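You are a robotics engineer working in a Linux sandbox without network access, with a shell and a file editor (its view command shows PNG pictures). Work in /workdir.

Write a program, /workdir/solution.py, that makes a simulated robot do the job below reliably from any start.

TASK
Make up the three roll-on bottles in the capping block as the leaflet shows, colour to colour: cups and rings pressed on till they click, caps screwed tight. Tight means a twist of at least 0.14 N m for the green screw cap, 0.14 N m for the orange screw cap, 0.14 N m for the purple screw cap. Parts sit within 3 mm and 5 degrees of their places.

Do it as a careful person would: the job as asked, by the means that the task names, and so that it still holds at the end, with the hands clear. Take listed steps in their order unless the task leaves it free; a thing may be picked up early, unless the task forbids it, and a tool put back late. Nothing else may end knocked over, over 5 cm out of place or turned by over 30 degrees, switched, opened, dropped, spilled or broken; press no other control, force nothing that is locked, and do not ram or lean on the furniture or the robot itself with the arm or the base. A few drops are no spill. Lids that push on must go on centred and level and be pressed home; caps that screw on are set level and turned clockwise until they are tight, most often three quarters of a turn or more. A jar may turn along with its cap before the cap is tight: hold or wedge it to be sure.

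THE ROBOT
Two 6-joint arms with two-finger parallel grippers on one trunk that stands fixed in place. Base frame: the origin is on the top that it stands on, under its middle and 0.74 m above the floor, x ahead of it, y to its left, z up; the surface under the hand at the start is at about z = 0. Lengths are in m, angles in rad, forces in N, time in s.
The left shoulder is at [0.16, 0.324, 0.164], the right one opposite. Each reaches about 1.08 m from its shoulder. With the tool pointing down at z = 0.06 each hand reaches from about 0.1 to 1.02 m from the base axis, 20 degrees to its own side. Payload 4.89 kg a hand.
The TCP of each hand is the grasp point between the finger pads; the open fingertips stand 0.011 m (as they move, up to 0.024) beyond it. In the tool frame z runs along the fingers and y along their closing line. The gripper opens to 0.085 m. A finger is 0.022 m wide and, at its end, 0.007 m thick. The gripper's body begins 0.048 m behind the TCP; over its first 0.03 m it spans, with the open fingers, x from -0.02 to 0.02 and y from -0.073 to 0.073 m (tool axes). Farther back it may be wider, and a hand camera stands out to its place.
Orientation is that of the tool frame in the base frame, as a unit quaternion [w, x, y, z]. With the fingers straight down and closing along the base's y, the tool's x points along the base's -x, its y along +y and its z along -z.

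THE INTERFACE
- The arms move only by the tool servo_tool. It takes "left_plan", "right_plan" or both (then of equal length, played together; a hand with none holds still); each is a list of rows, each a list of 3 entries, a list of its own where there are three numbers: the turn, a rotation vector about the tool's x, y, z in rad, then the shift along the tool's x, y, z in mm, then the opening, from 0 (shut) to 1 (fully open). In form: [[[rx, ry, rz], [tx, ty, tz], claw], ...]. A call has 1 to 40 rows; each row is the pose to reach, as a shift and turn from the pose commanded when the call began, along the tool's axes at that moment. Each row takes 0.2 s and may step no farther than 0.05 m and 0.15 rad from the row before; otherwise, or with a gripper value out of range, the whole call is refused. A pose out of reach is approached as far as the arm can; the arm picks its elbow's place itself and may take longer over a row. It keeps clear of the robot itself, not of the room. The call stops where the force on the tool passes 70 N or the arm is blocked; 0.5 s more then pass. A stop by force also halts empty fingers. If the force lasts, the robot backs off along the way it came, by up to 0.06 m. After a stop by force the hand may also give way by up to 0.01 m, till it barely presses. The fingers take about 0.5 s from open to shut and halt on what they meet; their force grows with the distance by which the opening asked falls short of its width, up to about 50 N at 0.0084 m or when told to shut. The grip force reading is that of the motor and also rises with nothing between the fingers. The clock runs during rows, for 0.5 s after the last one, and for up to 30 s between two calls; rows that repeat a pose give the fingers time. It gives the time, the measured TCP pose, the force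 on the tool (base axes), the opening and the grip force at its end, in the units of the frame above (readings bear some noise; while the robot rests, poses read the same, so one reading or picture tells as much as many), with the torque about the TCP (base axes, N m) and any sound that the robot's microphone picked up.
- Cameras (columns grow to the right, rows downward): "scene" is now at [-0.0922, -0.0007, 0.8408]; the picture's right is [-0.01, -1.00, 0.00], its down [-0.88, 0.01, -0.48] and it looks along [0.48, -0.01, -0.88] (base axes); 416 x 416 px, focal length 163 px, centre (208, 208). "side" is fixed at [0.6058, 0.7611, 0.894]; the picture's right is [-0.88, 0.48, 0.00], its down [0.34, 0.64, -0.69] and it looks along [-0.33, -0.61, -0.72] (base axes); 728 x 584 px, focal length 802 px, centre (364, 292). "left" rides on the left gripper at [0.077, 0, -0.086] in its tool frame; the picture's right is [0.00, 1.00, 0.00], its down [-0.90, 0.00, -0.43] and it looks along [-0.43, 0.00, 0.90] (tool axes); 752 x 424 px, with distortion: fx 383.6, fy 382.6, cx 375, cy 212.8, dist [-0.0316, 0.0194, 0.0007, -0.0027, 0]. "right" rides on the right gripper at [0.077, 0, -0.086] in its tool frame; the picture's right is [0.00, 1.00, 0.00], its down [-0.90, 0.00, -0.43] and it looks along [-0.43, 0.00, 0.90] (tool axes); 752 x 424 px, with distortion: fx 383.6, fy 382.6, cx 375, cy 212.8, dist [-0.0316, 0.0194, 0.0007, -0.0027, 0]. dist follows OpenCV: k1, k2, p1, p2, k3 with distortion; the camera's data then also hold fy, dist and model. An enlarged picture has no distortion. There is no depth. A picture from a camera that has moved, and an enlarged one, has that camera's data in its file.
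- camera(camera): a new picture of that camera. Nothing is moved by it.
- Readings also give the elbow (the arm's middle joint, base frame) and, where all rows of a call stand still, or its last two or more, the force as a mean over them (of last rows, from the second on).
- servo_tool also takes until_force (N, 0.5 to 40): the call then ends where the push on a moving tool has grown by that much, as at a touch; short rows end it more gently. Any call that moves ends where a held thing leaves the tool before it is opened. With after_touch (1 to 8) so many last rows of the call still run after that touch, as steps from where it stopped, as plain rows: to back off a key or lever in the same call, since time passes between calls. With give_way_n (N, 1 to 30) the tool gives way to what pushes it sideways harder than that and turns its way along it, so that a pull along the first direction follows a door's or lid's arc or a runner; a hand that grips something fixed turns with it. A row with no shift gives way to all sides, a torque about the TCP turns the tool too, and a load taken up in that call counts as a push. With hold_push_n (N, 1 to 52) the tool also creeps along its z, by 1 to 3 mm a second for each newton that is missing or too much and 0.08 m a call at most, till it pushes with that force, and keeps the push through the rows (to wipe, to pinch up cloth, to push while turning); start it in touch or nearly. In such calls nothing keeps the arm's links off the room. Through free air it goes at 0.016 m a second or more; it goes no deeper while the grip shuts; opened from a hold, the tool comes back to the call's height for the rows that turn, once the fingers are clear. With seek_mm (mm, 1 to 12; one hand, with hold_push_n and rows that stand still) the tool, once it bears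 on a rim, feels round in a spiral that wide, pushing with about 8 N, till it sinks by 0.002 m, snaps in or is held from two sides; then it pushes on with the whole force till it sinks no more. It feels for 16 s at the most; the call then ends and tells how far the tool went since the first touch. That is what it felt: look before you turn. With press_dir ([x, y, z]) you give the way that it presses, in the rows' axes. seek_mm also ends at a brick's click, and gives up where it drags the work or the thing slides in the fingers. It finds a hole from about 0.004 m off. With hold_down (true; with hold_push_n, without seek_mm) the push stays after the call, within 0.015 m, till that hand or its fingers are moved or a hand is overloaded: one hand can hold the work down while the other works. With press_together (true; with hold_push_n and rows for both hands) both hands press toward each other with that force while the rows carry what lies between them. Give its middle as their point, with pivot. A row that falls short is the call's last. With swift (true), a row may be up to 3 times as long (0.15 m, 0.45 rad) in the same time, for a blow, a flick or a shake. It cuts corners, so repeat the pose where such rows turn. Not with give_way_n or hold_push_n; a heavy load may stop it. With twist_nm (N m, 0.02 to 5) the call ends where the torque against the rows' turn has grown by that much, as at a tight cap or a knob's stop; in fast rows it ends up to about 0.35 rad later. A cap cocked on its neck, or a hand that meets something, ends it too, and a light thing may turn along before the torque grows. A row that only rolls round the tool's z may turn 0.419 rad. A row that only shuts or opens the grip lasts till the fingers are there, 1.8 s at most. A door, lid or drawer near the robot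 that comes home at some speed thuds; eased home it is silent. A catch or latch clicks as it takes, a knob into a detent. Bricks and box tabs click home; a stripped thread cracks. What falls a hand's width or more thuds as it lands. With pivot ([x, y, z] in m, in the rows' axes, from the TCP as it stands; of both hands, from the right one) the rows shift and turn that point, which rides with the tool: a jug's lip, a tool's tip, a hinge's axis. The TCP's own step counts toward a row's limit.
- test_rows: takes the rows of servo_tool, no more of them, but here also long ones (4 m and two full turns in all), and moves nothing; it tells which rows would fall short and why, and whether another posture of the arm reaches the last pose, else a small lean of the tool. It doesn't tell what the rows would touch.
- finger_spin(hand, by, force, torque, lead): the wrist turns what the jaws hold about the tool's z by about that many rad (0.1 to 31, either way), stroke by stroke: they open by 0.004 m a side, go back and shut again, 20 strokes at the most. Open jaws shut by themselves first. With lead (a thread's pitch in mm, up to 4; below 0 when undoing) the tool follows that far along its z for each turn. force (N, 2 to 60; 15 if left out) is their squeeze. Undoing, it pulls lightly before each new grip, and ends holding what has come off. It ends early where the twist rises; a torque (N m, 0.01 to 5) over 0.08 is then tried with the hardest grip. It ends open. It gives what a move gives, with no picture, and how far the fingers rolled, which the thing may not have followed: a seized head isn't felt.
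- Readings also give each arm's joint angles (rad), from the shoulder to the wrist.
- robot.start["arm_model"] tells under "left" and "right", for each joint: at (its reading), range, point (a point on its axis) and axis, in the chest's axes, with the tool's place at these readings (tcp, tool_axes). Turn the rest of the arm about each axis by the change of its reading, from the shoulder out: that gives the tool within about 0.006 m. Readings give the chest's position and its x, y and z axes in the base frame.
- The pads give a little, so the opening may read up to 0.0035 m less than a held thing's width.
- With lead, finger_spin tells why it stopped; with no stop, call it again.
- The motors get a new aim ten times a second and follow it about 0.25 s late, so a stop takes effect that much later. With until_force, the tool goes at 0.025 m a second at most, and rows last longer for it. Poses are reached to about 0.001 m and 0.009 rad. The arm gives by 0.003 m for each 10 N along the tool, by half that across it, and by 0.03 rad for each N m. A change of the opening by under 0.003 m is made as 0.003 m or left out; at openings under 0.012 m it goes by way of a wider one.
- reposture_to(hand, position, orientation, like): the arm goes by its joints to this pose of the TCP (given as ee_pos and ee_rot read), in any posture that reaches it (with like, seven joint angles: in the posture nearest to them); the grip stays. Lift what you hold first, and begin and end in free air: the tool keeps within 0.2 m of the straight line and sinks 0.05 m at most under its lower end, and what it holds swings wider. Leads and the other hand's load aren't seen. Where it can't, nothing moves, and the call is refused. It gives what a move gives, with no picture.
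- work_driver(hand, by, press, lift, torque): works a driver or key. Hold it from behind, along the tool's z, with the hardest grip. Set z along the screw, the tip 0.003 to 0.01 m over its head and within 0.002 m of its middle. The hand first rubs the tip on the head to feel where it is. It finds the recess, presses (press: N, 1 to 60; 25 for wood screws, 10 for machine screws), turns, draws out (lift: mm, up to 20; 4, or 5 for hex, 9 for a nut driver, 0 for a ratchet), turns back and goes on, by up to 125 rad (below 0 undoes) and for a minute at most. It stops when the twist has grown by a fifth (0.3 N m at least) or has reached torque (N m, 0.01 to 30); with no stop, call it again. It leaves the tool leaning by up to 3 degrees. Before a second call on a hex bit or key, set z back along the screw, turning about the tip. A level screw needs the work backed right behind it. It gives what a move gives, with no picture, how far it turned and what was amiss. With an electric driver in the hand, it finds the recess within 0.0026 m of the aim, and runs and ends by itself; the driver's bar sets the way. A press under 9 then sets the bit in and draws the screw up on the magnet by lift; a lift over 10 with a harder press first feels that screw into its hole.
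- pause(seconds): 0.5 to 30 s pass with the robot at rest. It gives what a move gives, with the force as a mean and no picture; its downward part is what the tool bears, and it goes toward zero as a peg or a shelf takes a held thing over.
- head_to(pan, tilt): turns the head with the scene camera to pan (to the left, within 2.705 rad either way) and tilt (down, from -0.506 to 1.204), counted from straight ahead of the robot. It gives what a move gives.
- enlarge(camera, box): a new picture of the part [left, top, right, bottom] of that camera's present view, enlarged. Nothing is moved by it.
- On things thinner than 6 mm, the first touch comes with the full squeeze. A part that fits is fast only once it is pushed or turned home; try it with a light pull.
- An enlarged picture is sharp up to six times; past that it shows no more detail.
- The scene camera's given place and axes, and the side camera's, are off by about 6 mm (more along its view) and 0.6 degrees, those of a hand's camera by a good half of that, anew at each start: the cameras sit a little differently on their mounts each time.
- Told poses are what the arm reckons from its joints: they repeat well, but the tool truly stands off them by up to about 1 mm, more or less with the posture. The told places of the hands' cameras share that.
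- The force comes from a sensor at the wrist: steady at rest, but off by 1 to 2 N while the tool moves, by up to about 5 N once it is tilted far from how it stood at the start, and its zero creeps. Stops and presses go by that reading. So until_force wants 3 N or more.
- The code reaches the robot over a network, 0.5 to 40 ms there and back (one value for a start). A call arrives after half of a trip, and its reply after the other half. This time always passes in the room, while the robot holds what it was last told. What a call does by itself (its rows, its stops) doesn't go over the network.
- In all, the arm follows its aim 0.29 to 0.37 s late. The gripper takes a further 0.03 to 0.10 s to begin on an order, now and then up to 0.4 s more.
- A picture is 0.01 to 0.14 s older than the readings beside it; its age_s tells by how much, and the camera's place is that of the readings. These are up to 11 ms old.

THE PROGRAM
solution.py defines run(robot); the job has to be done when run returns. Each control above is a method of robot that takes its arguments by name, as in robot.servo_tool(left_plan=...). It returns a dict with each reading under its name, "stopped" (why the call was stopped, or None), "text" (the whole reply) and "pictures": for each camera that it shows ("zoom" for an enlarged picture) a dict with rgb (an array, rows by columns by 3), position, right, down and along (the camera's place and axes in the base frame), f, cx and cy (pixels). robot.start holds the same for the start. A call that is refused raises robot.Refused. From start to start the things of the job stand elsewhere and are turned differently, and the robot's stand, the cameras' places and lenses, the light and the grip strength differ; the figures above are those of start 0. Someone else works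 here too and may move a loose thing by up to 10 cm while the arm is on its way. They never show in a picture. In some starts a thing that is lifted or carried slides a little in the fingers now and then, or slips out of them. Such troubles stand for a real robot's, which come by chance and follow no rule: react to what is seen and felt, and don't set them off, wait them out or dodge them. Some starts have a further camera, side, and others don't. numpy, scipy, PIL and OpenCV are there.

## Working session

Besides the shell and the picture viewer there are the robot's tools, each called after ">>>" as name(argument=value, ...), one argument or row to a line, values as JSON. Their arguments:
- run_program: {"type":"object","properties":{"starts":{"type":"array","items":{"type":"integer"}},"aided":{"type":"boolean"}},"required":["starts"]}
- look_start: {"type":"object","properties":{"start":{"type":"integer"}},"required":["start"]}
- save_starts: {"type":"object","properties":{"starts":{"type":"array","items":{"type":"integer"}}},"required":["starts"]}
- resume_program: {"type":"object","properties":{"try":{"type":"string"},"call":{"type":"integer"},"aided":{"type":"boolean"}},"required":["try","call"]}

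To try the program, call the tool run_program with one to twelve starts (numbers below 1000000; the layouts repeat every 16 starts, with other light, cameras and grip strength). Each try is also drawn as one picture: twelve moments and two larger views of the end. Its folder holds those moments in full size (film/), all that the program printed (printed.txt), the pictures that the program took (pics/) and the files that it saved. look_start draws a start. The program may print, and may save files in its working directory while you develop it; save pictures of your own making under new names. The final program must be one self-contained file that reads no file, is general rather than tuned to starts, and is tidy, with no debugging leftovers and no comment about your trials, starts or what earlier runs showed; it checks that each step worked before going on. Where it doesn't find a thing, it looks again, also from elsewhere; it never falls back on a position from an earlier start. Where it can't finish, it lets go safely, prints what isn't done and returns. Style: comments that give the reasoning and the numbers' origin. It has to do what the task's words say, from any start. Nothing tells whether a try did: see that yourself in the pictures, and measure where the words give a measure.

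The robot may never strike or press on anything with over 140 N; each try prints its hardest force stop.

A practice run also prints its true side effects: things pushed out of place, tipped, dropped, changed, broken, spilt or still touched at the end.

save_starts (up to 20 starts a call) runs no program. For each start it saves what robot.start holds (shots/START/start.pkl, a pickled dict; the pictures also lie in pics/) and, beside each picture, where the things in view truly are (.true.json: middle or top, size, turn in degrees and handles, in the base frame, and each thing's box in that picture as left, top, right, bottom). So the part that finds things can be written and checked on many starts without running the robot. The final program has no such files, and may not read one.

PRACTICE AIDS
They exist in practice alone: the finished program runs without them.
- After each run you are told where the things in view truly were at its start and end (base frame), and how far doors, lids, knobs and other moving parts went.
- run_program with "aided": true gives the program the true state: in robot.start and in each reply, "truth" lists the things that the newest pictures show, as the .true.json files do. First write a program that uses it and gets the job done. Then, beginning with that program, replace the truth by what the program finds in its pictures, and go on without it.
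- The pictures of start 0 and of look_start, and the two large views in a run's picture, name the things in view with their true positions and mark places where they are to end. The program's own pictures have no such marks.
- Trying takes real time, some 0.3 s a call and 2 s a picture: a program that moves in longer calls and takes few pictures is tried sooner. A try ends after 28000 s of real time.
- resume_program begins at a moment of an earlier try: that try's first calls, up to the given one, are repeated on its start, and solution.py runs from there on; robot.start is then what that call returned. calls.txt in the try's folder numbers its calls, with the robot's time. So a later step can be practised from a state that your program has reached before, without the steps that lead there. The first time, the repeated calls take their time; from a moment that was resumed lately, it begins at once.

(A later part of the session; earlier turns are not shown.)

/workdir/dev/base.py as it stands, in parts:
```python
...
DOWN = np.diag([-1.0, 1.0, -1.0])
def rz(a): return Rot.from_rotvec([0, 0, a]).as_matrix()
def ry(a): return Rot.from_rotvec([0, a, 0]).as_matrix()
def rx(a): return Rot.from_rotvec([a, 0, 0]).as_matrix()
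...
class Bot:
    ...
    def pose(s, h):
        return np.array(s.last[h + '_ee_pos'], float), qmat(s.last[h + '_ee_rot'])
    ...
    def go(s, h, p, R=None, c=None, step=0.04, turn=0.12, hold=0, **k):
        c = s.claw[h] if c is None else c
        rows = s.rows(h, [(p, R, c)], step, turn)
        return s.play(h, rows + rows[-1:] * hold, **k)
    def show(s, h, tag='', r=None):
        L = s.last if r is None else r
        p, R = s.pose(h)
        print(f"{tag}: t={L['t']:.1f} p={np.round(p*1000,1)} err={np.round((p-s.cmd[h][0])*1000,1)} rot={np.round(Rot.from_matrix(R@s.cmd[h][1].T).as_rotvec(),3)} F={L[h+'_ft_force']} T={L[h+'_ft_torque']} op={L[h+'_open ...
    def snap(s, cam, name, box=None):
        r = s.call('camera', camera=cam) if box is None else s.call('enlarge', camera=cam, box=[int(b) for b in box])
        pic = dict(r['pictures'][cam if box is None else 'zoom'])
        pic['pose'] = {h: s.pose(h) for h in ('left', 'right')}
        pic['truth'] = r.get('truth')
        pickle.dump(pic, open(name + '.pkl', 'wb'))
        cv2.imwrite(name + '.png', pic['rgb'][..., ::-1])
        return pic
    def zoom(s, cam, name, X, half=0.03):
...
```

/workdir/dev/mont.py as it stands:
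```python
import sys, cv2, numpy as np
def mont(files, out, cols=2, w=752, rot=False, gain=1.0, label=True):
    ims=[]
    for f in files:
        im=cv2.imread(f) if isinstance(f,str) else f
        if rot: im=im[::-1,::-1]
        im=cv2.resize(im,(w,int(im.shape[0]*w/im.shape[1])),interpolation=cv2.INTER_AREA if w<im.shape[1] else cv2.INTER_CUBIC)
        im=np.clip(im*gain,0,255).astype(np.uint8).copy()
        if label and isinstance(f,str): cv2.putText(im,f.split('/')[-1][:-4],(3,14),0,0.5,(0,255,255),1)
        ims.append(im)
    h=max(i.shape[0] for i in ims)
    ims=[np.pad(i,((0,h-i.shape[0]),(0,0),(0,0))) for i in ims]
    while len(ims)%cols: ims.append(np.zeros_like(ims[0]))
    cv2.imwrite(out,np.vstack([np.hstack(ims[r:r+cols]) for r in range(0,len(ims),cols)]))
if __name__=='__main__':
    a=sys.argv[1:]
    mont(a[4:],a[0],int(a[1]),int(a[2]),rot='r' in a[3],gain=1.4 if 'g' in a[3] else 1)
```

View /workdir/view/a.png

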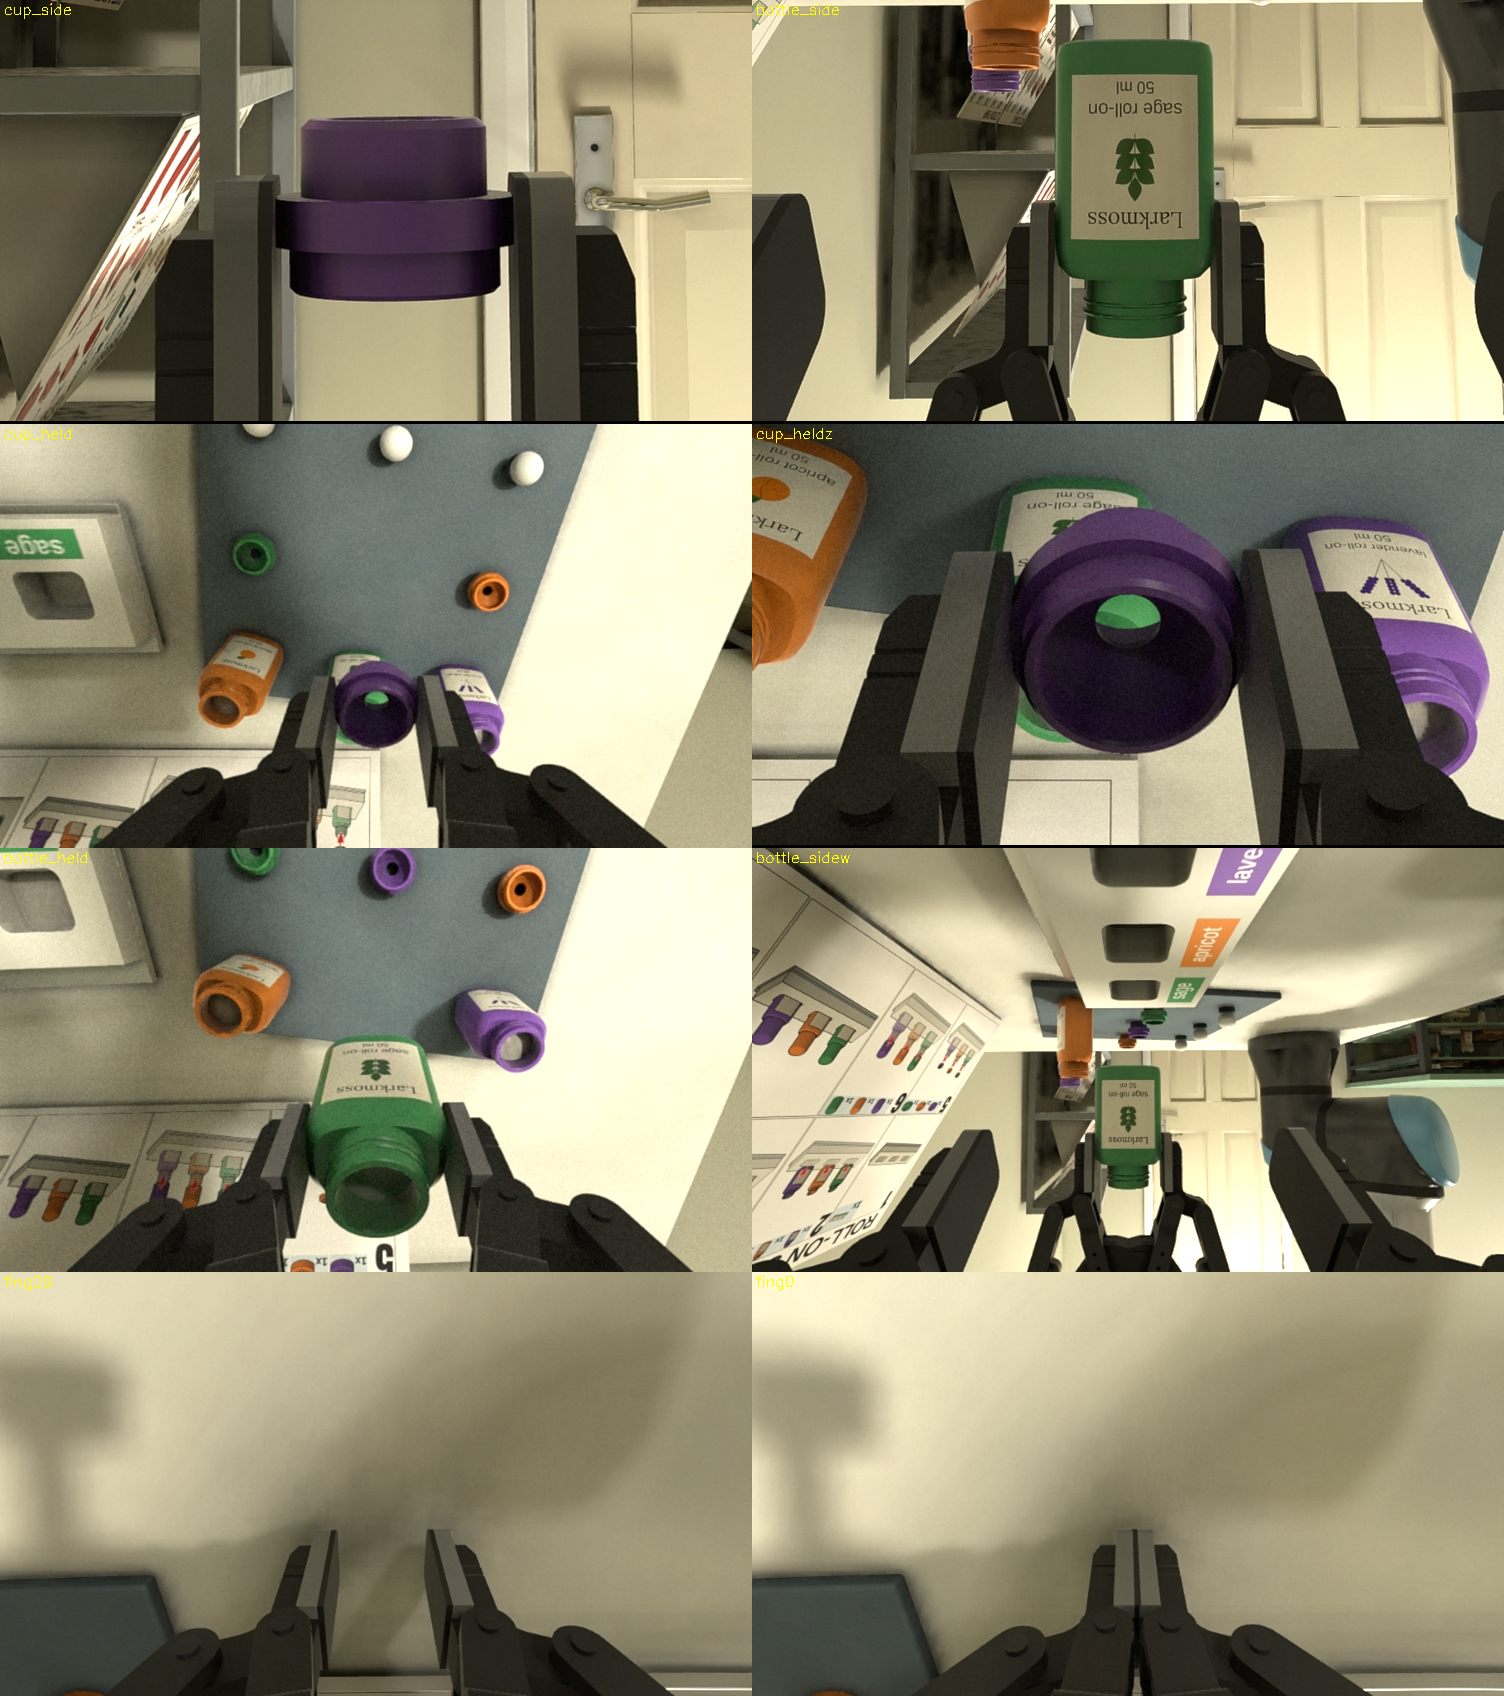

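```bash
cd /workdir
cat > dev/t1.py <<'EOF'
import pickle, numpy as np, cv2
def proj(p,X):
    R=np.array([p['right'],p['down'],p['along']]); q=(X-p['position'])@R.T
    x,y=q[...,0]/q[...,2],q[...,1]/q[...,2]
    if 'dist' in p:
        k1,k2,p1,p2,k3=p['dist']; r2=x*x+y*y; g=1+k1*r2+k2*r2**2+k3*r2**3
        x,y=x*g+2*p1*x*y+p2*(r2+2*x*x), y*g+p1*(r2+2*y*y)+2*p2*x*y
    return np.stack([p['cx']+p['f']*x,p['cy']+p.get('fy',p['f'])*y],-1)
for a in ['block2','ring','cup','bottle','ball']:
    P=pickle.load(open(f'runs/003_start0/{a}.pkl','rb')); Z=pickle.load(open(f'runs/003_start0/{a}z.pkl','rb'))
    H,W=Z['rgb'].shape[:2]
    u,v=np.meshgrid(np.arange(W),np.arange(H))
    d=np.stack([(u-Z['cx'])/Z['f'],(v-Z['cy'])/Z['f'],np.ones_like(u,float)],-1)@np.array([Z['right'],Z['down'],Z['along']])
    m=proj(P,P['position']+d).astype(np.float32)
    w=cv2.remap(P['rgb'],m[...,0],m[...,1],cv2.INTER_CUBIC)
    s=Z['f']/P['f']
    g1=cv2.GaussianBlur(Z['rgb'].astype(np.float32).mean(2),(0,0),s*0.7); g2=w.astype(np.float32).mean(2)
    M=np.eye(2,3,dtype=np.float32)
    cc,M=cv2.findTransformECC(g1,g2,M,cv2.MOTION_AFFINE)
    c=np.array([W/2,H/2]); print(a,round(s,2),Z['cx'],Z['cy'],(H,W),'shift zoom px',M@[*c,1]-c,'plain px',(M@[*c,1]-c)/s,'scale',M[0,0],M[1,1],round(cc,4), Z['position']-P['position'])
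EOF
python3 dev/t1.py
```

```text
block2 2.78 375.2 316.6 (421, 752) shift zoom px [-0.55660906 -0.49855764] plain px [-0.19999554 -0.17913705] scale 1.0008876 0.9974825 0.978 [0.0001 0.     0.0001]
ring 3.22 375.5 203.3 (421, 752) shift zoom px [-0.94538996 -1.90910435] plain px [-0.29376394 -0.59322189] scale 0.9945122 1.001812 0.9958 [0.e+00 1.e-04 0.e+00]
cup 3.22 375.3 300.3 (421, 752) shift zoom px [-0.4511256 -0.5261527] plain px [-0.14027055 -0.16359907] scale 1.0007837 0.99782944 0.9912 [0. 0. 0.]
bottle 2.08 375.1 279.6 (421, 752) shift zoom px [-0.60355684 -0.13771274] plain px [-0.28955028 -0.06606629] scale 0.9988801 0.99613327 0.9951 [ 0.e+00  1.e-04 -1.e-04]
ball 3.22 375.5 203.3 (421, 752) shift zoom px [-0.50570935 -0.80323471] plain px [-0.15714063 -0.2495916 ] scale 0.9998573 0.99832565 0.9898 [-0.0001  0.      0.    ]
```

```bash
cd /workdir; cat > dev/e3.py <<'EOF'
def run(robot):
    b = Bot(robot)
    T = {t['name']: t for t in robot.start['truth']}
    for h, park in (('right', [0.33, -0.33, 0.25]), ('left', [0.33, 0.3, 0.25])):
        b.go(h, [0.33, -0.05, 0.25], DOWN, hold=1); b.snap(h, f'cal_{h}_0')
        for i, (x, y, z, a) in enumerate(((0.33, -0.05, 0.13, 0), (0.33, -0.05, 0.13, 1.4), (0.33, -0.05, 0.13, -1.4), (0.345, 0.025, 0.10, 0), (0.345, -0.125, 0.10, 0), (0.345, -0.05, 0.10, 0))):
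            b.go(h, [x, y, z], rz(a) @ DOWN, hold=1); b.show(h, 'cal'); b.snap(h, f'cal_{h}_{i+1}')
        b.go(h, [0.33, -0.05, 0.25], DOWN)
        b.go(h, park, DOWN, hold=1); b.snap(h, f'survey_{h}')
    R = rz(-np.pi / 2) @ ry(-1.0) @ DOWN
    b.go('left', [0.33, 0.11, 0.25], R); b.go('left', [0.33, 0.11, 0.17], R); b.show('left', 'tilt')
    for name, z, w in (('orange snap ring', 0.034, 29), ('orange screw cap', 0.055, 36)):
        c = T[name]['centre']; nm = name.split()[-1]
        b.go('right', [c[0], c[1], 0.12], DOWN, 0.65, hold=1)
        b.snap('right', nm + '_over')
        b.go('right', [c[0], c[1], z], DOWN, step=0.02, hold=1); b.show('right', 'at')
        b.snap('right', nm + '_at')
        b.go('right', [c[0], c[1], z], DOWN, (w - 3) / 85, hold=3); b.show('right', 'grip')
        b.go('right', [c[0], c[1], 0.2], DOWN)
        b.go('right', [0.33, -0.05, 0.2], DOWN, hold=1)
        b.snap('right', nm + '_held')
        b.go('right', [0.33, -0.05, 0.175], rz(np.pi / 2) @ DOWN, hold=1); b.show('right', 'show')
        b.zoom('left', nm + '_side', [0.33, -0.05, 0.15], 0.025 if nm == 'ring' else 0.04)
        b.go('right', [0.33, -0.05, 0.2], DOWN)
        b.go('right', [0.33, -0.05, 0.175], rx(0.7) @ DOWN, hold=1); b.show('right', 'show')
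        b.zoom('left', nm + '_under', b.pose('right')[0] + b.pose('right')[1][:, 2] * 0.025, 0.025 if nm == 'ring' else 0.04)
        b.go('right', [0.33, -0.05, 0.2], DOWN)
        b.go('right', [c[0], c[1], 0.2], DOWN)
        b.go('right', [c[0], c[1], z + 0.001], DOWN)
        b.go('right', [c[0], c[1], z + 0.001], DOWN, 0.65, hold=2)
        b.go('right', [c[0], c[1], 0.15], DOWN)
EOF
cat dev/base.py dev/e3.py > solution.py
```

```text
(no output)
```

>>> run_program(
  starts=[0,3,6],
  aided=true,
)

```text
start 0: the program ran to its end; ended at 107 s after 72 calls; force stops 0; side effects: none; picture: runs/005_start0/film.png
truly, at the start (base frame, m): green roll-on bottle middle [0.419, 0.235, 0.048], turned -92.0 degrees; roller ball middle [0.266, 0.348, 0.022], turned 170.0 degrees; orange roll-on bottle middle [0.405, 0.152, 0.048], turned -111.0 degrees; roller ball middle [0.252, 0.264, 0.022], turned 170.0 degrees; purple roll-on bottle middle [0.434, 0.319, 0.048], turned -96.0 degrees; roller ball middle [0.237, 0.181, 0.022], turned 170.0 degrees; green ball cup middle [0.321, 0.166, 0.018], turned -100.0 degrees; green snap ring middle [0.309, -0.415, 0.014], turned -88.0 degrees; green screw cap middle [0.416, -0.327, 0.03], turned -88.0 degrees; orange ball cup middle [0.35, 0.334, 0.018], turned -100.0 degrees; orange snap ring middle [0.303, -0.245, 0.014], turned -88.0 degrees; orange screw cap middle [0.418, -0.412, 0.03], turned -88.0 degrees; purple ball cup middle [0.336, 0.25, 0.018], turned -100.0 degrees; purple snap ring middle [0.306, -0.33, 0.014], turned -88.0 degrees; purple screw cap middle [0.413, -0.242, 0.03], turned -88.0 degrees; leaflet middle [0.607, 0.042, 0.133], turned -91.0 degrees
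truly, at the end (base frame, m): green roll-on bottle middle [0.419, 0.235, 0.048], turned -92.0 degrees; roller ball middle [0.266, 0.348, 0.022], turned 170.0 degrees; orange roll-on bottle middle [0.405, 0.152, 0.048], turned -111.0 degrees; roller ball middle [0.252, 0.264, 0.022], turned 170.0 degrees; purple roll-on bottle middle [0.434, 0.319, 0.048], turned -96.0 degrees; roller ball middle [0.237, 0.181, 0.022], turned 170.0 degrees; green ball cup middle [0.321, 0.166, 0.018], turned -100.0 degrees; green snap ring middle [0.309, -0.415, 0.014], turned -88.0 degrees; green screw cap middle [0.416, -0.327, 0.03], turned -88.0 degrees; orange ball cup middle [0.35, 0.334, 0.018], turned -100.0 degrees; orange snap ring middle [0.303, -0.244, 0.014], turned -88.0 degrees; orange screw cap middle [0.418, -0.412, 0.03], turned -88.0 degrees; purple ball cup middle [0.336, 0.25, 0.018], turned -100.0 degrees; purple snap ring middle [0.306, -0.33, 0.014], turned -88.0 degrees; purple screw cap middle [0.413, -0.242, 0.03], turned -88.0 degrees; parts board middle [0.366, -0.328, 0.004], turned -88.0 degrees
[ 0.5  0.8 -0.4] rot=[ 0.     0.    -0.002] F=[0.8, -0.1, -0.4] T=[0.01, 0.12, 0.01] op=0.0851 g=0.0 stop=None dt=1.1
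cal: t=32.0 p=[330.4 -50.1 129.2] err=[ 0.4 -0.1 -0.8] rot=[ 0.     0.003 -0.001] F=[0.9, -1.1, 0.4] T=[0.16, 0.13, -0.01] op=0.0851 g=0.1 stop=None dt=2.5
cal: t=37.7 p=[330.1 -50.1 129.2] err=[ 0.1 -0.1 -0.8] rot=[-0.002  0.001 -0.002] F=[1.1, -0.8, -0.7] T=[0.12, 0.16, 0.0] op=0.0851 g=0.0 stop=None dt=4.2
cal: t=41.0 p=[345.3  25.2 100.4] err=[0.3 0.2 0.4] rot=[ 0.004  0.002 -0.   ] F=[0.7, -0.9, -0.9] T=[0.12, 0.07, 0.0] op=0.0851 g=0.1 stop=None dt=2.5
cal: t=42.7 p=[ 345.3 -125.    99.6] err=[ 0.3  0.  -0.4] rot=[ 0.006  0.002 -0.002] F=[0.7, -0.8, -0.4] T=[0.11, 0.11, 0.0] op=0.0851 g=0.0 stop=None dt=1.1
cal: t=44.0 p=[345.3 -49.9  99.9] err=[ 0.3  0.1 -0.1] rot=[0.002 0.002 0.   ] F=[1.2, -1.1, -0.2] T=[0.14, 0.16, 0.01] op=0.0851 g=0.1 stop=None dt=0.7
tilt: t=53.2 p=[330.3 110.1 169.8] err=[ 0.3  0.1 -0.2] rot=[ 0.001 -0.001  0.002] F=[0.6, -2.6, -1.0] T=[0.06, 0.11, -0.1] op=0.0851 g=0.0 stop=None dt=0.9
at: t=56.7 p=[ 302.8 -244.8   34.3] err=[-0.2  0.2  0.3] rot=[ 0.002 -0.    -0.002] F=[0.5, 0.7, 0.6] T=[-0.1, 0.08, -0.02] op=0.0551 g=0.0 stop=None dt=0.9
grip: t=58.4 p=[ 302.7 -244.8   34.3] err=[-0.3  0.2  0.3] rot=[ 0.002 -0.002 -0.002] F=[0.3, 0.5, 0.2] T=[-0.06, 0.05, 0.0] op=0.0292 g=19.2 stop=None dt=2.8
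show: t=65.5 p=[330.5 -49.3 175.5] err=[0.5 0.7 0.5] rot=[-0.004  0.001 -0.003] F=[0.6, 0.9, 0.4] T=[-0.13, 0.1, 0.01] op=0.0292 g=19.3 stop=None dt=5.3
show: t=71.1 p=[329.8 -49.4 175. ] err=[-0.2  0.6  0. ] rot=[ 0.    -0.001  0.002] F=[1.4, 1.4, -0.4] T=[-0.12, 0.2, 0.18] op=0.0292 g=18.7 stop=None dt=2.8
at: t=82.8 p=[ 404.7 -394.4   98.8] err=[0. 0. 0.] rot=[0. 0. 0.] F=[0.6, 0.2, 0.5] T=[-0.02, 0.1, 0.01] op=0.0555 g=0.0 stop=stopped in row 4 (right hand): the arm was blocked (forearm on something outside); the commanded pose is now the measured one dt=1.0
grip: t=83.7 p=[ 406.  -395.1   95.8] err=[0. 0. 0.] rot=[0. 0. 0.] F=[0.3, 0.6, -0.3] T=[-0.07, 0.04, 0.0] op=0.0337 g=0.0 stop=stopped in row 2 (right hand): the arm was blocked (forearm on something outside); the commanded pose is now the measured one dt=0.8
show: t=91.0 p=[329.6 -49.6 175.2] err=[-0.4  0.4  0.2] rot=[0.001 0.004 0.003] F=[0.5, 0.2, 0.3] T=[-0.02, 0.08, 0.0] op=0.0337 g=0.2 stop=None dt=2.8
show: t=96.7 p=[329.6 -50.1 175.4] err=[-0.4 -0.1  0.4] rot=[0.002 0.001 0.003] F=[1.4, 1.3, 0.0] T=[-0.13, 0.2, 0.18] op=0.0337 g=0.0 stop=None dt=1.5

start 3: the program ran to its end; ended at 105 s after 72 calls; force stops 0; side effects: none; picture: runs/005_start3/film.png
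truly, at the start (base frame, m): green roll-on bottle middle [0.413, 0.321, 0.048], turned -82.0 degrees; roller ball middle [0.244, 0.407, 0.022], turned 180.0 degrees; orange roll-on bottle middle [0.413, 0.236, 0.048], turned -101.0 degrees; roller ball middle [0.243, 0.322, 0.022], turned 180.0 degrees; purple roll-on bottle middle [0.414, 0.406, 0.048], turned -86.0 degrees; roller ball middle [0.243, 0.237, 0.022], turned 180.0 degrees; green ball cup middle [0.328, 0.237, 0.018], turned -90.0 degrees; green snap ring middle [0.28, -0.398, 0.014], turned -82.0 degrees; green screw cap middle [0.378, -0.299, 0.03], turned -82.0 degrees; orange ball cup middle [0.329, 0.407, 0.018], turned -90.0 degrees; orange snap ring middle [0.257, -0.23, 0.014], turned -82.0 degrees; orange screw cap middle [0.389, -0.383, 0.03], turned -82.0 degrees; purple ball cup middle [0.328, 0.322, 0.018], turned -90.0 degrees; purple snap ring middle [0.269, -0.314, 0.014], turned -82.0 degrees; purple screw cap middle [0.366, -0.215, 0.03], turned -82.0 degrees; leaflet middle [0.586, 0.202, 0.133], turned -94.0 degrees
truly, at the end (base frame, m): green roll-on bottle middle [0.413, 0.321, 0.048], turned -82.0 degrees; roller ball middle [0.244, 0.407, 0.022], turned 180.0 degrees; orange roll-on bottle middle [0.413, 0.236, 0.048], turned -101.0 degrees; roller ball middle [0.243, 0.322, 0.022], turned 180.0 degrees; purple roll-on bottle middle [0.414, 0.406, 0.048], turned -86.0 degrees; roller ball middle [0.243, 0.237, 0.022], turned 180.0 degrees; green ball cup middle [0.328, 0.237, 0.018], turned -90.0 degrees; green snap ring middle [0.28, -0.398, 0.014], turned -82.0 degrees; green screw cap middle [0.378, -0.299, 0.03], turned -82.0 degrees; orange ball cup middle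 [0.329, 0.407, 0.018], turned -90.0 degrees; orange snap ring middle [0.257, -0.23, 0.014], turned -81.0 degrees; orange screw cap middle [0.389, -0.383, 0.03], turned -82.0 degrees; purple ball cup middle [0.328, 0.322, 0.018], turned -90.0 degrees; purple snap ring middle [0.269, -0.314, 0.014], turned -82.0 degrees; purple screw cap middle [0.366, -0.215, 0.03], turned -82.0 degrees; parts board middle [0.328, -0.306, 0.004], turned -82.0 degrees
 t=28.6 p=[330.4 -50.  129.7] err=[ 0.4  0.  -0.3] rot=[0. 0. 0.] F=[0.3, 0.2, 0.2] T=[-0.04, 0.05, 0.0] op=0.0851 g=0.0 stop=None dt=1.1
cal: t=31.9 p=[330.4 -50.1 129.5] err=[ 0.4 -0.1 -0.5] rot=[ 0.     0.003 -0.002] F=[-0.1, -0.2, 0.3] T=[0.03, -0.02, 0.01] op=0.0851 g=0.0 stop=None dt=2.4
cal: t=37.6 p=[330.1 -50.1 129.5] err=[ 0.1 -0.1 -0.5] rot=[-0.002  0.001  0.001] F=[0.4, 0.2, -0.1] T=[-0.03, 0.07, 0.01] op=0.0851 g=0.3 stop=None dt=3.8
cal: t=40.9 p=[345.1  25.5  99.9] err=[ 0.1  0.5 -0.1] rot=[-0.     0.002  0.002] F=[-0.1, -0.6, 0.2] T=[0.09, -0.02, 0.0] op=0.0851 g=0.1 stop=None dt=2.3
cal: t=42.7 p=[ 345.2 -124.6   99.8] err=[ 0.2  0.4 -0.2] rot=[ 0.002  0.002 -0.   ] F=[0.2, 0.5, 0.3] T=[-0.07, 0.05, 0.01] op=0.0851 g=0.1 stop=None dt=1.3
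cal: t=44.0 p=[345.  -49.5 100.1] err=[0.  0.5 0.1] rot=[ 0.     0.002 -0.   ] F=[0.1, -0.2, 0.1] T=[0.03, 0.01, 0.01] op=0.0851 g=0.1 stop=None dt=0.6
tilt: t=53.1 p=[329.9 110.2 169.6] err=[-0.1  0.2 -0.4] rot=[-0.003  0.001  0.002] F=[-2.4, 1.3, 0.9] T=[0.06, -0.15, 0.3] op=0.0851 g=0.0 stop=None dt=0.7
at: t=56.8 p=[ 256.2 -229.2   33.8] err=[-0.8  0.8 -0.2] rot=[-0.002 -0.    -0.002] F=[0.5, -0.1, 0.9] T=[0.01, 0.04, 0.01] op=0.0552 g=0.0 stop=None dt=0.9
grip: t=58.5 p=[ 256.2 -229.2   33.8] err=[-0.8  0.8 -0.2] rot=[-0.002 -0.    -0.002] F=[0.6, -0.2, 0.6] T=[0.02, 0.05, 0.01] op=0.0288 g=16.3 stop=None dt=1.2
show: t=65.7 p=[330.  -49.5 175.2] err=[0.  0.5 0.2] rot=[-0.001  0.001 -0.003] F=[0.8, 0.2, 1.3] T=[-0.01, 0.1, 0.01] op=0.0288 g=16.9 stop=None dt=5.2
show: t=71.2 p=[330.2 -49.8 174.5] err=[ 0.2  0.2 -0.5] rot=[0.002 0.001 0.003] F=[-1.1, -1.2, 3.9] T=[-0.15, -0.13, -0.08] op=0.0288 g=16.7 stop=None dt=3.2
at: t=83.2 p=[ 380.9 -378.5   79.4] err=[0. 0. 0.] rot=[0. 0. 0.] F=[0.0, -0.2, 0.7] T=[0.03, -0.02, 0.03] op=0.0552 g=0.0 stop=stopped in row 5 (right hand): the arm was blocked (forearm on something outside); the commanded pose is now the measured one dt=1.1
grip: t=84.1 p=[ 382.  -378.9   78.4] err=[0. 0. 0.] rot=[0. 0. 0.] F=[0.0, 0.2, 1.5] T=[-0.02, -0.02, 0.02] op=0.0333 g=0.0 stop=stopped in row 2 (right hand): the arm was blocked; the commanded pose is now the measured one dt=0.7
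show: t=91.4 p=[330.5 -49.9 175.1] err=[0.5 0.1 0.1] rot=[-0.004  0.001 -0.001] F=[-0.5, 0.0, 1.3] T=[0.01, -0.08, 0.0] op=0.0333 g=0.0 stop=None dt=2.4
show: t=96.9 p=[330.8 -49.8 175.3] err=[0.8 0.2 0.3] rot=[0.    0.003 0.003] F=[-1.3, -1.0, 4.3] T=[-0.2, -0.14, -0.07] op=0.0333 g=0.0 stop=None dt=1.7

start 6: the program ran to its end; ended at 111 s after 72 calls; force stops 0; side effects: pressed on back wall with the arm or base; picture: runs/005_start6/film.png
truly, at the start (base frame, m): green roll-on bottle middle [0.414, 0.251, 0.048], turned -87.0 degrees; roller ball middle [0.252, 0.35, 0.022], turned 175.0 degrees; orange roll-on bottle middle [0.408, 0.166, 0.048], turned -106.0 degrees; roller ball middle [0.245, 0.265, 0.022], turned 175.0 degrees; purple roll-on bottle middle [0.421, 0.336, 0.048], turned -91.0 degrees; roller ball middle [0.238, 0.18, 0.022], turned 175.0 degrees; green ball cup middle [0.323, 0.173, 0.018], turned -95.0 degrees; green snap ring middle [0.303, -0.418, 0.014], turned -94.0 degrees; green screw cap middle [0.419, -0.34, 0.03], turned -94.0 degrees; orange ball cup middle [0.337, 0.343, 0.018], turned -95.0 degrees; orange snap ring middle [0.315, -0.248, 0.014], turned -94.0 degrees; orange screw cap middle [0.413, -0.425, 0.03], turned -94.0 degrees; purple ball cup middle [0.33, 0.258, 0.018], turned -95.0 degrees; purple snap ring middle [0.309, -0.333, 0.014], turned -94.0 degrees; purple screw cap middle [0.424, -0.255, 0.03], turned -94.0 degrees; capping block middle [0.345, -0.05, 0.018], turned -90.0 degrees
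truly, at the end (base frame, m): green roll-on bottle middle [0.414, 0.251, 0.048], turned -87.0 degrees; roller ball middle [0.252, 0.35, 0.022], turned 175.0 degrees; orange roll-on bottle middle [0.408, 0.166, 0.048], turned -106.0 degrees; roller ball middle [0.245, 0.265, 0.022], turned 175.0 degrees; purple roll-on bottle middle [0.421, 0.336, 0.048], turned -91.0 degrees; roller ball middle [0.238, 0.18, 0.022], turned 175.0 degrees; green ball cup middle [0.323, 0.173, 0.018], turned -95.0 degrees; green screw cap middle [0.419, -0.34, 0.03], turned -94.0 degrees; orange ball cup middle [0.337, 0.343, 0.018], turned -95.0 degrees; orange snap ring middle [0.313, -0.249, 0.014], turned -94.0 degrees; orange screw cap middle [0.413, -0.425, 0.03], turned -94.0 degrees; purple ball cup middle [0.33, 0.258, 0.018], turned -95.0 degrees; purple snap ring middle [0.309, -0.333, 0.014], turned -94.0 degrees; purple screw cap middle [0.424, -0.255, 0.03], turned -94.0 degrees; parts board middle [0.369, -0.337, 0.004], turned -94.0 degrees; capping block middle [0.345, -0.05, 0.018], turned -90.0 degrees
r=[-0.2  0.6  0.1] rot=[0. 0. 0.] F=[0.1, 0.2, 0.5] T=[-0.03, 0.02, 0.0] op=0.0852 g=0.0 stop=None dt=1.1
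cal: t=31.9 p=[329.7 -49.4 129.9] err=[-0.3  0.6 -0.1] rot=[0.002 0.001 0.002] F=[0.1, -0.1, 0.2] T=[0.02, 0.01, 0.01] op=0.0852 g=0.0 stop=None dt=2.4
cal: t=37.7 p=[329.5 -49.5 130. ] err=[-0.5  0.5  0. ] rot=[-0.002  0.001 -0.002] F=[0.0, 0.4, 0.5] T=[-0.06, 0.0, 0.0] op=0.0852 g=0.1 stop=None dt=4.0
cal: t=41.0 p=[344.9  25.6 100.6] err=[-0.1  0.6  0.6] rot=[-0.004  0.004  0.002] F=[0.3, -0.2, 0.3] T=[0.03, 0.02, 0.01] op=0.0852 g=0.0 stop=None dt=2.4
cal: t=42.8 p=[ 344.6 -124.9  100.3] err=[-0.4  0.1  0.3] rot=[-0.002  0.004  0.   ] F=[-0.4, 0.7, 0.3] T=[-0.1, -0.05, 0.01] op=0.0852 g=0.2 stop=None dt=1.2
cal: t=44.1 p=[344.5 -49.6 100.5] err=[-0.5  0.4  0.5] rot=[-0.004  0.002  0.   ] F=[0.3, -0.3, 0.3] T=[0.03, 0.01, -0.01] op=0.0852 g=0.1 stop=None dt=0.7
tilt: t=53.4 p=[329.2 110.3 169.7] err=[-0.8  0.3 -0.3] rot=[-0.005  0.003 -0.003] F=[-0.7, 2.5, 0.2] T=[-0.18, 0.01, 0.03] op=0.0852 g=0.1 stop=None dt=0.5
at: t=57.0 p=[ 315.  -248.1   33.9] err=[ 0.  -0.1 -0.1] rot=[ 0.002  0.    -0.002] F=[0.1, 0.3, 0.3] T=[-0.05, 0.01, 0.01] op=0.0553 g=0.0 stop=None dt=0.9
grip: t=58.7 p=[ 314.9 -248.1   34. ] err=[-0.1 -0.1  0. ] rot=[ 0.002  0.    -0.002] F=[0.0, 0.2, 0.5] T=[-0.02, -0.01, 0.01] op=0.0293 g=16.9 stop=None dt=2.5
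show: t=66.0 p=[329.6 -49.8 175.2] err=[-0.4  0.2  0.2] rot=[ 0.001 -0.001  0.   ] F=[0.1, 0.3, 0.3] T=[-0.04, 0.0, 0.01] op=0.0293 g=17.0 stop=None dt=5.2
show: t=71.6 p=[329.3 -50.1 174.9] err=[-0.7 -0.1 -0.1] rot=[-0.002 -0.001  0.002] F=[1.1, 2.4, 0.3] T=[-0.29, 0.13, 0.17] op=0.0293 g=16.2 stop=None dt=2.6
at: t=84.5 p=[ 393.  -400.8   94.2] err=[0. 0. 0.] rot=[0. 0. 0.] F=[0.6, 0.1, 0.1] T=[0.0, 0.09, 0.01] op=0.0556 g=0.0 stop=stopped in row 4 (right hand): the arm was blocked (forearm on something outside); the commanded pose is now the measured one dt=1.5
grip: t=86.5 p=[ 391.7 -402.9   77.8] err=[0. 0. 0.] rot=[0. 0. 0.] F=[0.5, 0.3, 0.2] T=[-0.04, 0.07, 0.01] op=0.0335 g=0.1 stop=stopped in row 3 (right hand): the arm was blocked (forearm on something outside); the commanded pose is now the measured one dt=1.3
show: t=94.4 p=[329.8 -49.7 175.1] err=[-0.2  0.3  0.1] rot=[-0.001  0.001  0.   ] F=[0.1, 0.4, 0.0] T=[-0.08, 0.02, 0.01] op=0.0335 g=0.0 stop=None dt=2.6
show: t=100.0 p=[329.3 -50.5 175. ] err=[-0.7 -0.5  0. ] rot=[0.002 0.006 0.002] F=[1.1, 2.5, -0.1] T=[-0.26, 0.13, 0.17] op=0.0335 g=0.2 stop=None dt=1.4
```

```bash
cd /workdir/runs/005_start6; sed -n 48,62p calls.txt; ls film; python3 - <<'EOF'
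import pickle
for s in (0,3,6):
  for n in ('cap_over','cap_at'):
    p=pickle.load(open(f'../005_start{s}/{n}.pkl','rb')); print(s,n,p['pose']['right'][0])
EOF
python3 ../../dev/mont.py ../../view/a.png 3 500 g ../005_start6/film/08* ../005_start6/film/09* ../005_start0/film/09* ../005_start6/cap_over.png ../005_start6/survey_right.png ../005_start0/cap_over.png ring_side.png ring_under.png ring_held.png
```

```text
48 71.6 s servo_tool
49 71.7 s enlarge
50 73.6 s servo_tool
51 75.2 s servo_tool
52 76.9 s servo_tool
53 78.4 s servo_tool
54 79.7 s servo_tool
55 82.4 s servo_tool
56 82.5 s camera
57 84.5 s servo_tool
58 84.5 s camera
59 86.5 s servo_tool
60 87.7 s servo_tool
61 90.6 s servo_tool
62 90.6 s camera
00_0s.png
01_12s.png
02_18s.png
03_29s.png
04_43s.png
05_53s.png
06_59s.png
07_72s.png
08_82s.png
09_94s.png
10_100s.png
11_111s.png
0 cap_over [ 0.3971 -0.3846  0.1231]
0 cap_at [ 0.4047 -0.3944  0.0988]
3 cap_over [ 0.3679 -0.3705  0.1211]
3 cap_at [ 0.3809 -0.3785  0.0794]
6 cap_over [ 0.3924 -0.3961  0.1225]
6 cap_at [ 0.393  -0.4008  0.0942]
```

View /workdir/view/a.png

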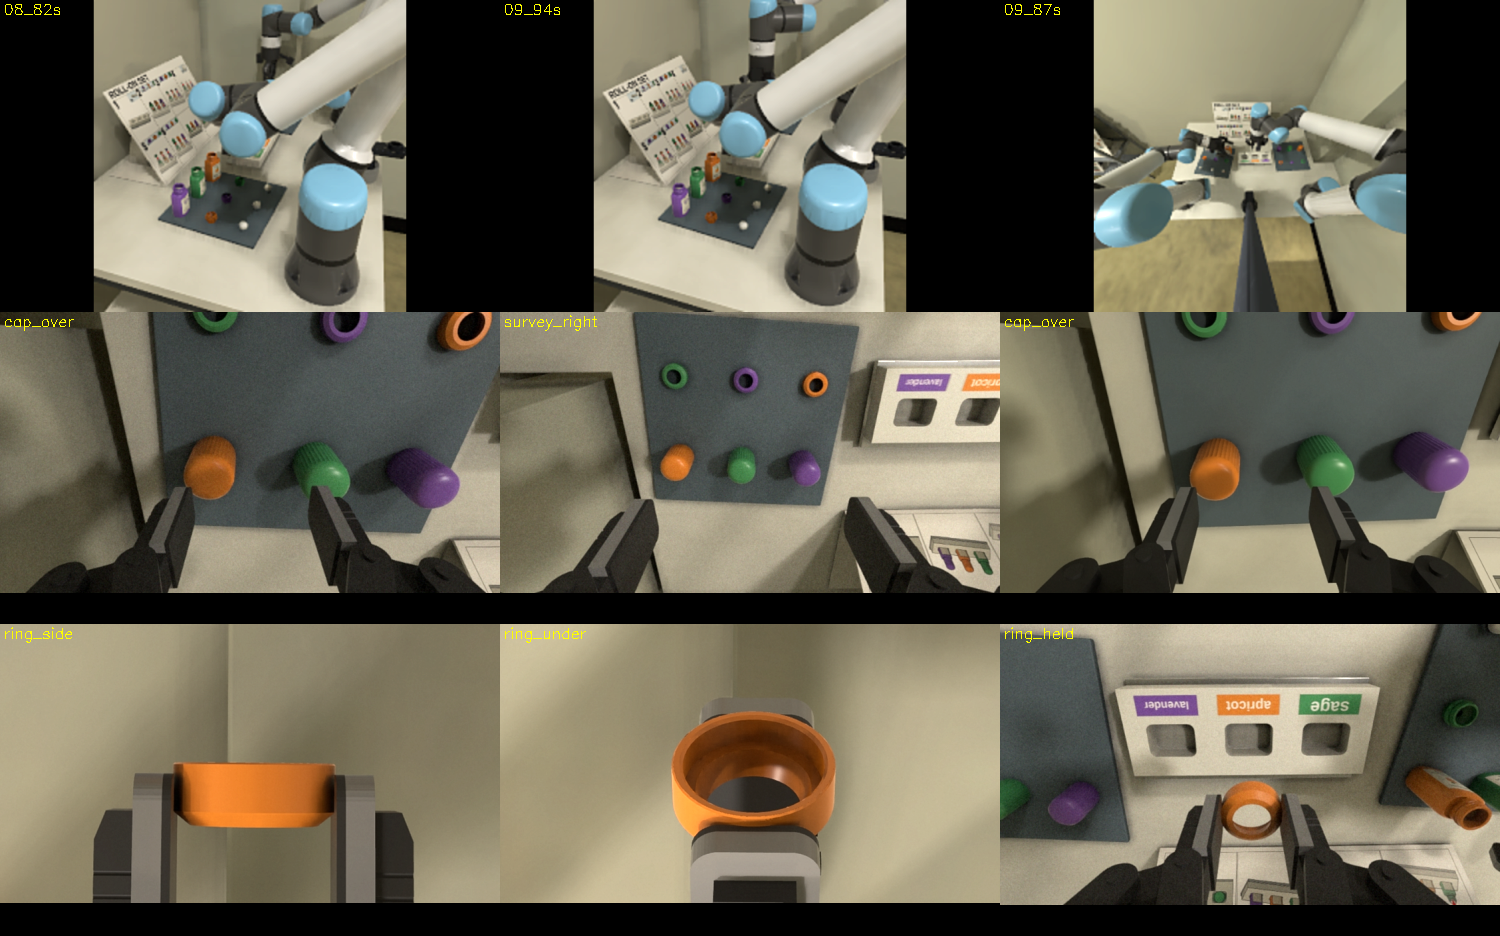

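```bash
cd /workdir
cat > dev/t2.py <<'EOF'
import pickle, numpy as np, cv2, glob
# colour statistics of the three plastics, labels, mat, table
for s in (0,3,6):
  for h in ('left','right'):
    p=pickle.load(open(f'runs/005_start{s}/survey_{h}.pkl','rb'))
    im=p['rgb']; hsv=cv2.cvtColor(cv2.GaussianBlur(im,(0,0),1),cv2.COLOR_RGB2HSV_FULL)
    m=(hsv[...,1]>90)&(hsv[...,2]>30)
    hist=np.bincount((hsv[...,0][m].astype(int)*360//256)//10,minlength=36)
    print(s,h,{i*10:int(c) for i,c in enumerate(hist) if c>40})
    g=im.reshape(-1,3).astype(float); l=g.mean(1)
    print('   bright',g[(l>np.percentile(l,70))&(l<np.percentile(l,90))].mean(0).round(), 'mat',np.median(im[60:80,330:420].reshape(-1,3),0))
EOF
python3 dev/t2.py; cd runs; python3 ../dev/mont.py ../view/a.png 3 600 n 005_start0/survey_left.png 005_start3/survey_left.png 005_start6/survey_left.png 005_start0/survey_right.png 005_start3/survey_right.png 005_start6/survey_right.png 005_start3/cal_left_0.png 005_start3/cal_left_2.png 005_start3/cal_left_3.png 005_start6/cal_right_1.png 005_start6/cal_right_4.png 005_start6/cal_left_6.png
```

```text
0 left {10: 86, 20: 4129, 30: 1159, 40: 14839, 50: 2139, 90: 81, 100: 340, 110: 1516, 120: 1763, 130: 50, 270: 1472, 280: 400, 290: 72}
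   bright [164. 158. 135.] mat [71. 78. 74.]
0 right {20: 4395, 30: 705, 40: 1489, 50: 477, 90: 67, 100: 156, 110: 1254, 120: 1476, 270: 125, 280: 2601, 290: 145}
   bright [126. 120.  98.] mat [58.  63.  59.5]
3 left {0: 106, 10: 99, 20: 5271, 30: 148, 40: 2137, 50: 651, 110: 337, 120: 1637, 130: 1978, 140: 83, 260: 485, 270: 2135, 280: 107}
   bright [123. 120. 110.] mat [48. 54. 56.]
3 right {20: 3051, 30: 49, 120: 80, 130: 2133, 140: 423, 150: 82, 250: 82, 260: 3402, 270: 204}
   bright [93. 95. 87.] mat [34. 39. 44.]
6 left {0: 53, 10: 69, 20: 4970, 30: 636, 40: 16750, 90: 91, 100: 498, 110: 1440, 120: 1598, 270: 420, 280: 1662, 290: 138}
   bright [152. 142. 123.] mat [63. 67. 65.]
6 right {20: 5023, 30: 133, 40: 879, 50: 209, 100: 79, 110: 575, 120: 1887, 130: 224, 270: 1710, 280: 1478}
   bright [131. 123. 105.] mat [55. 60. 59.]
```

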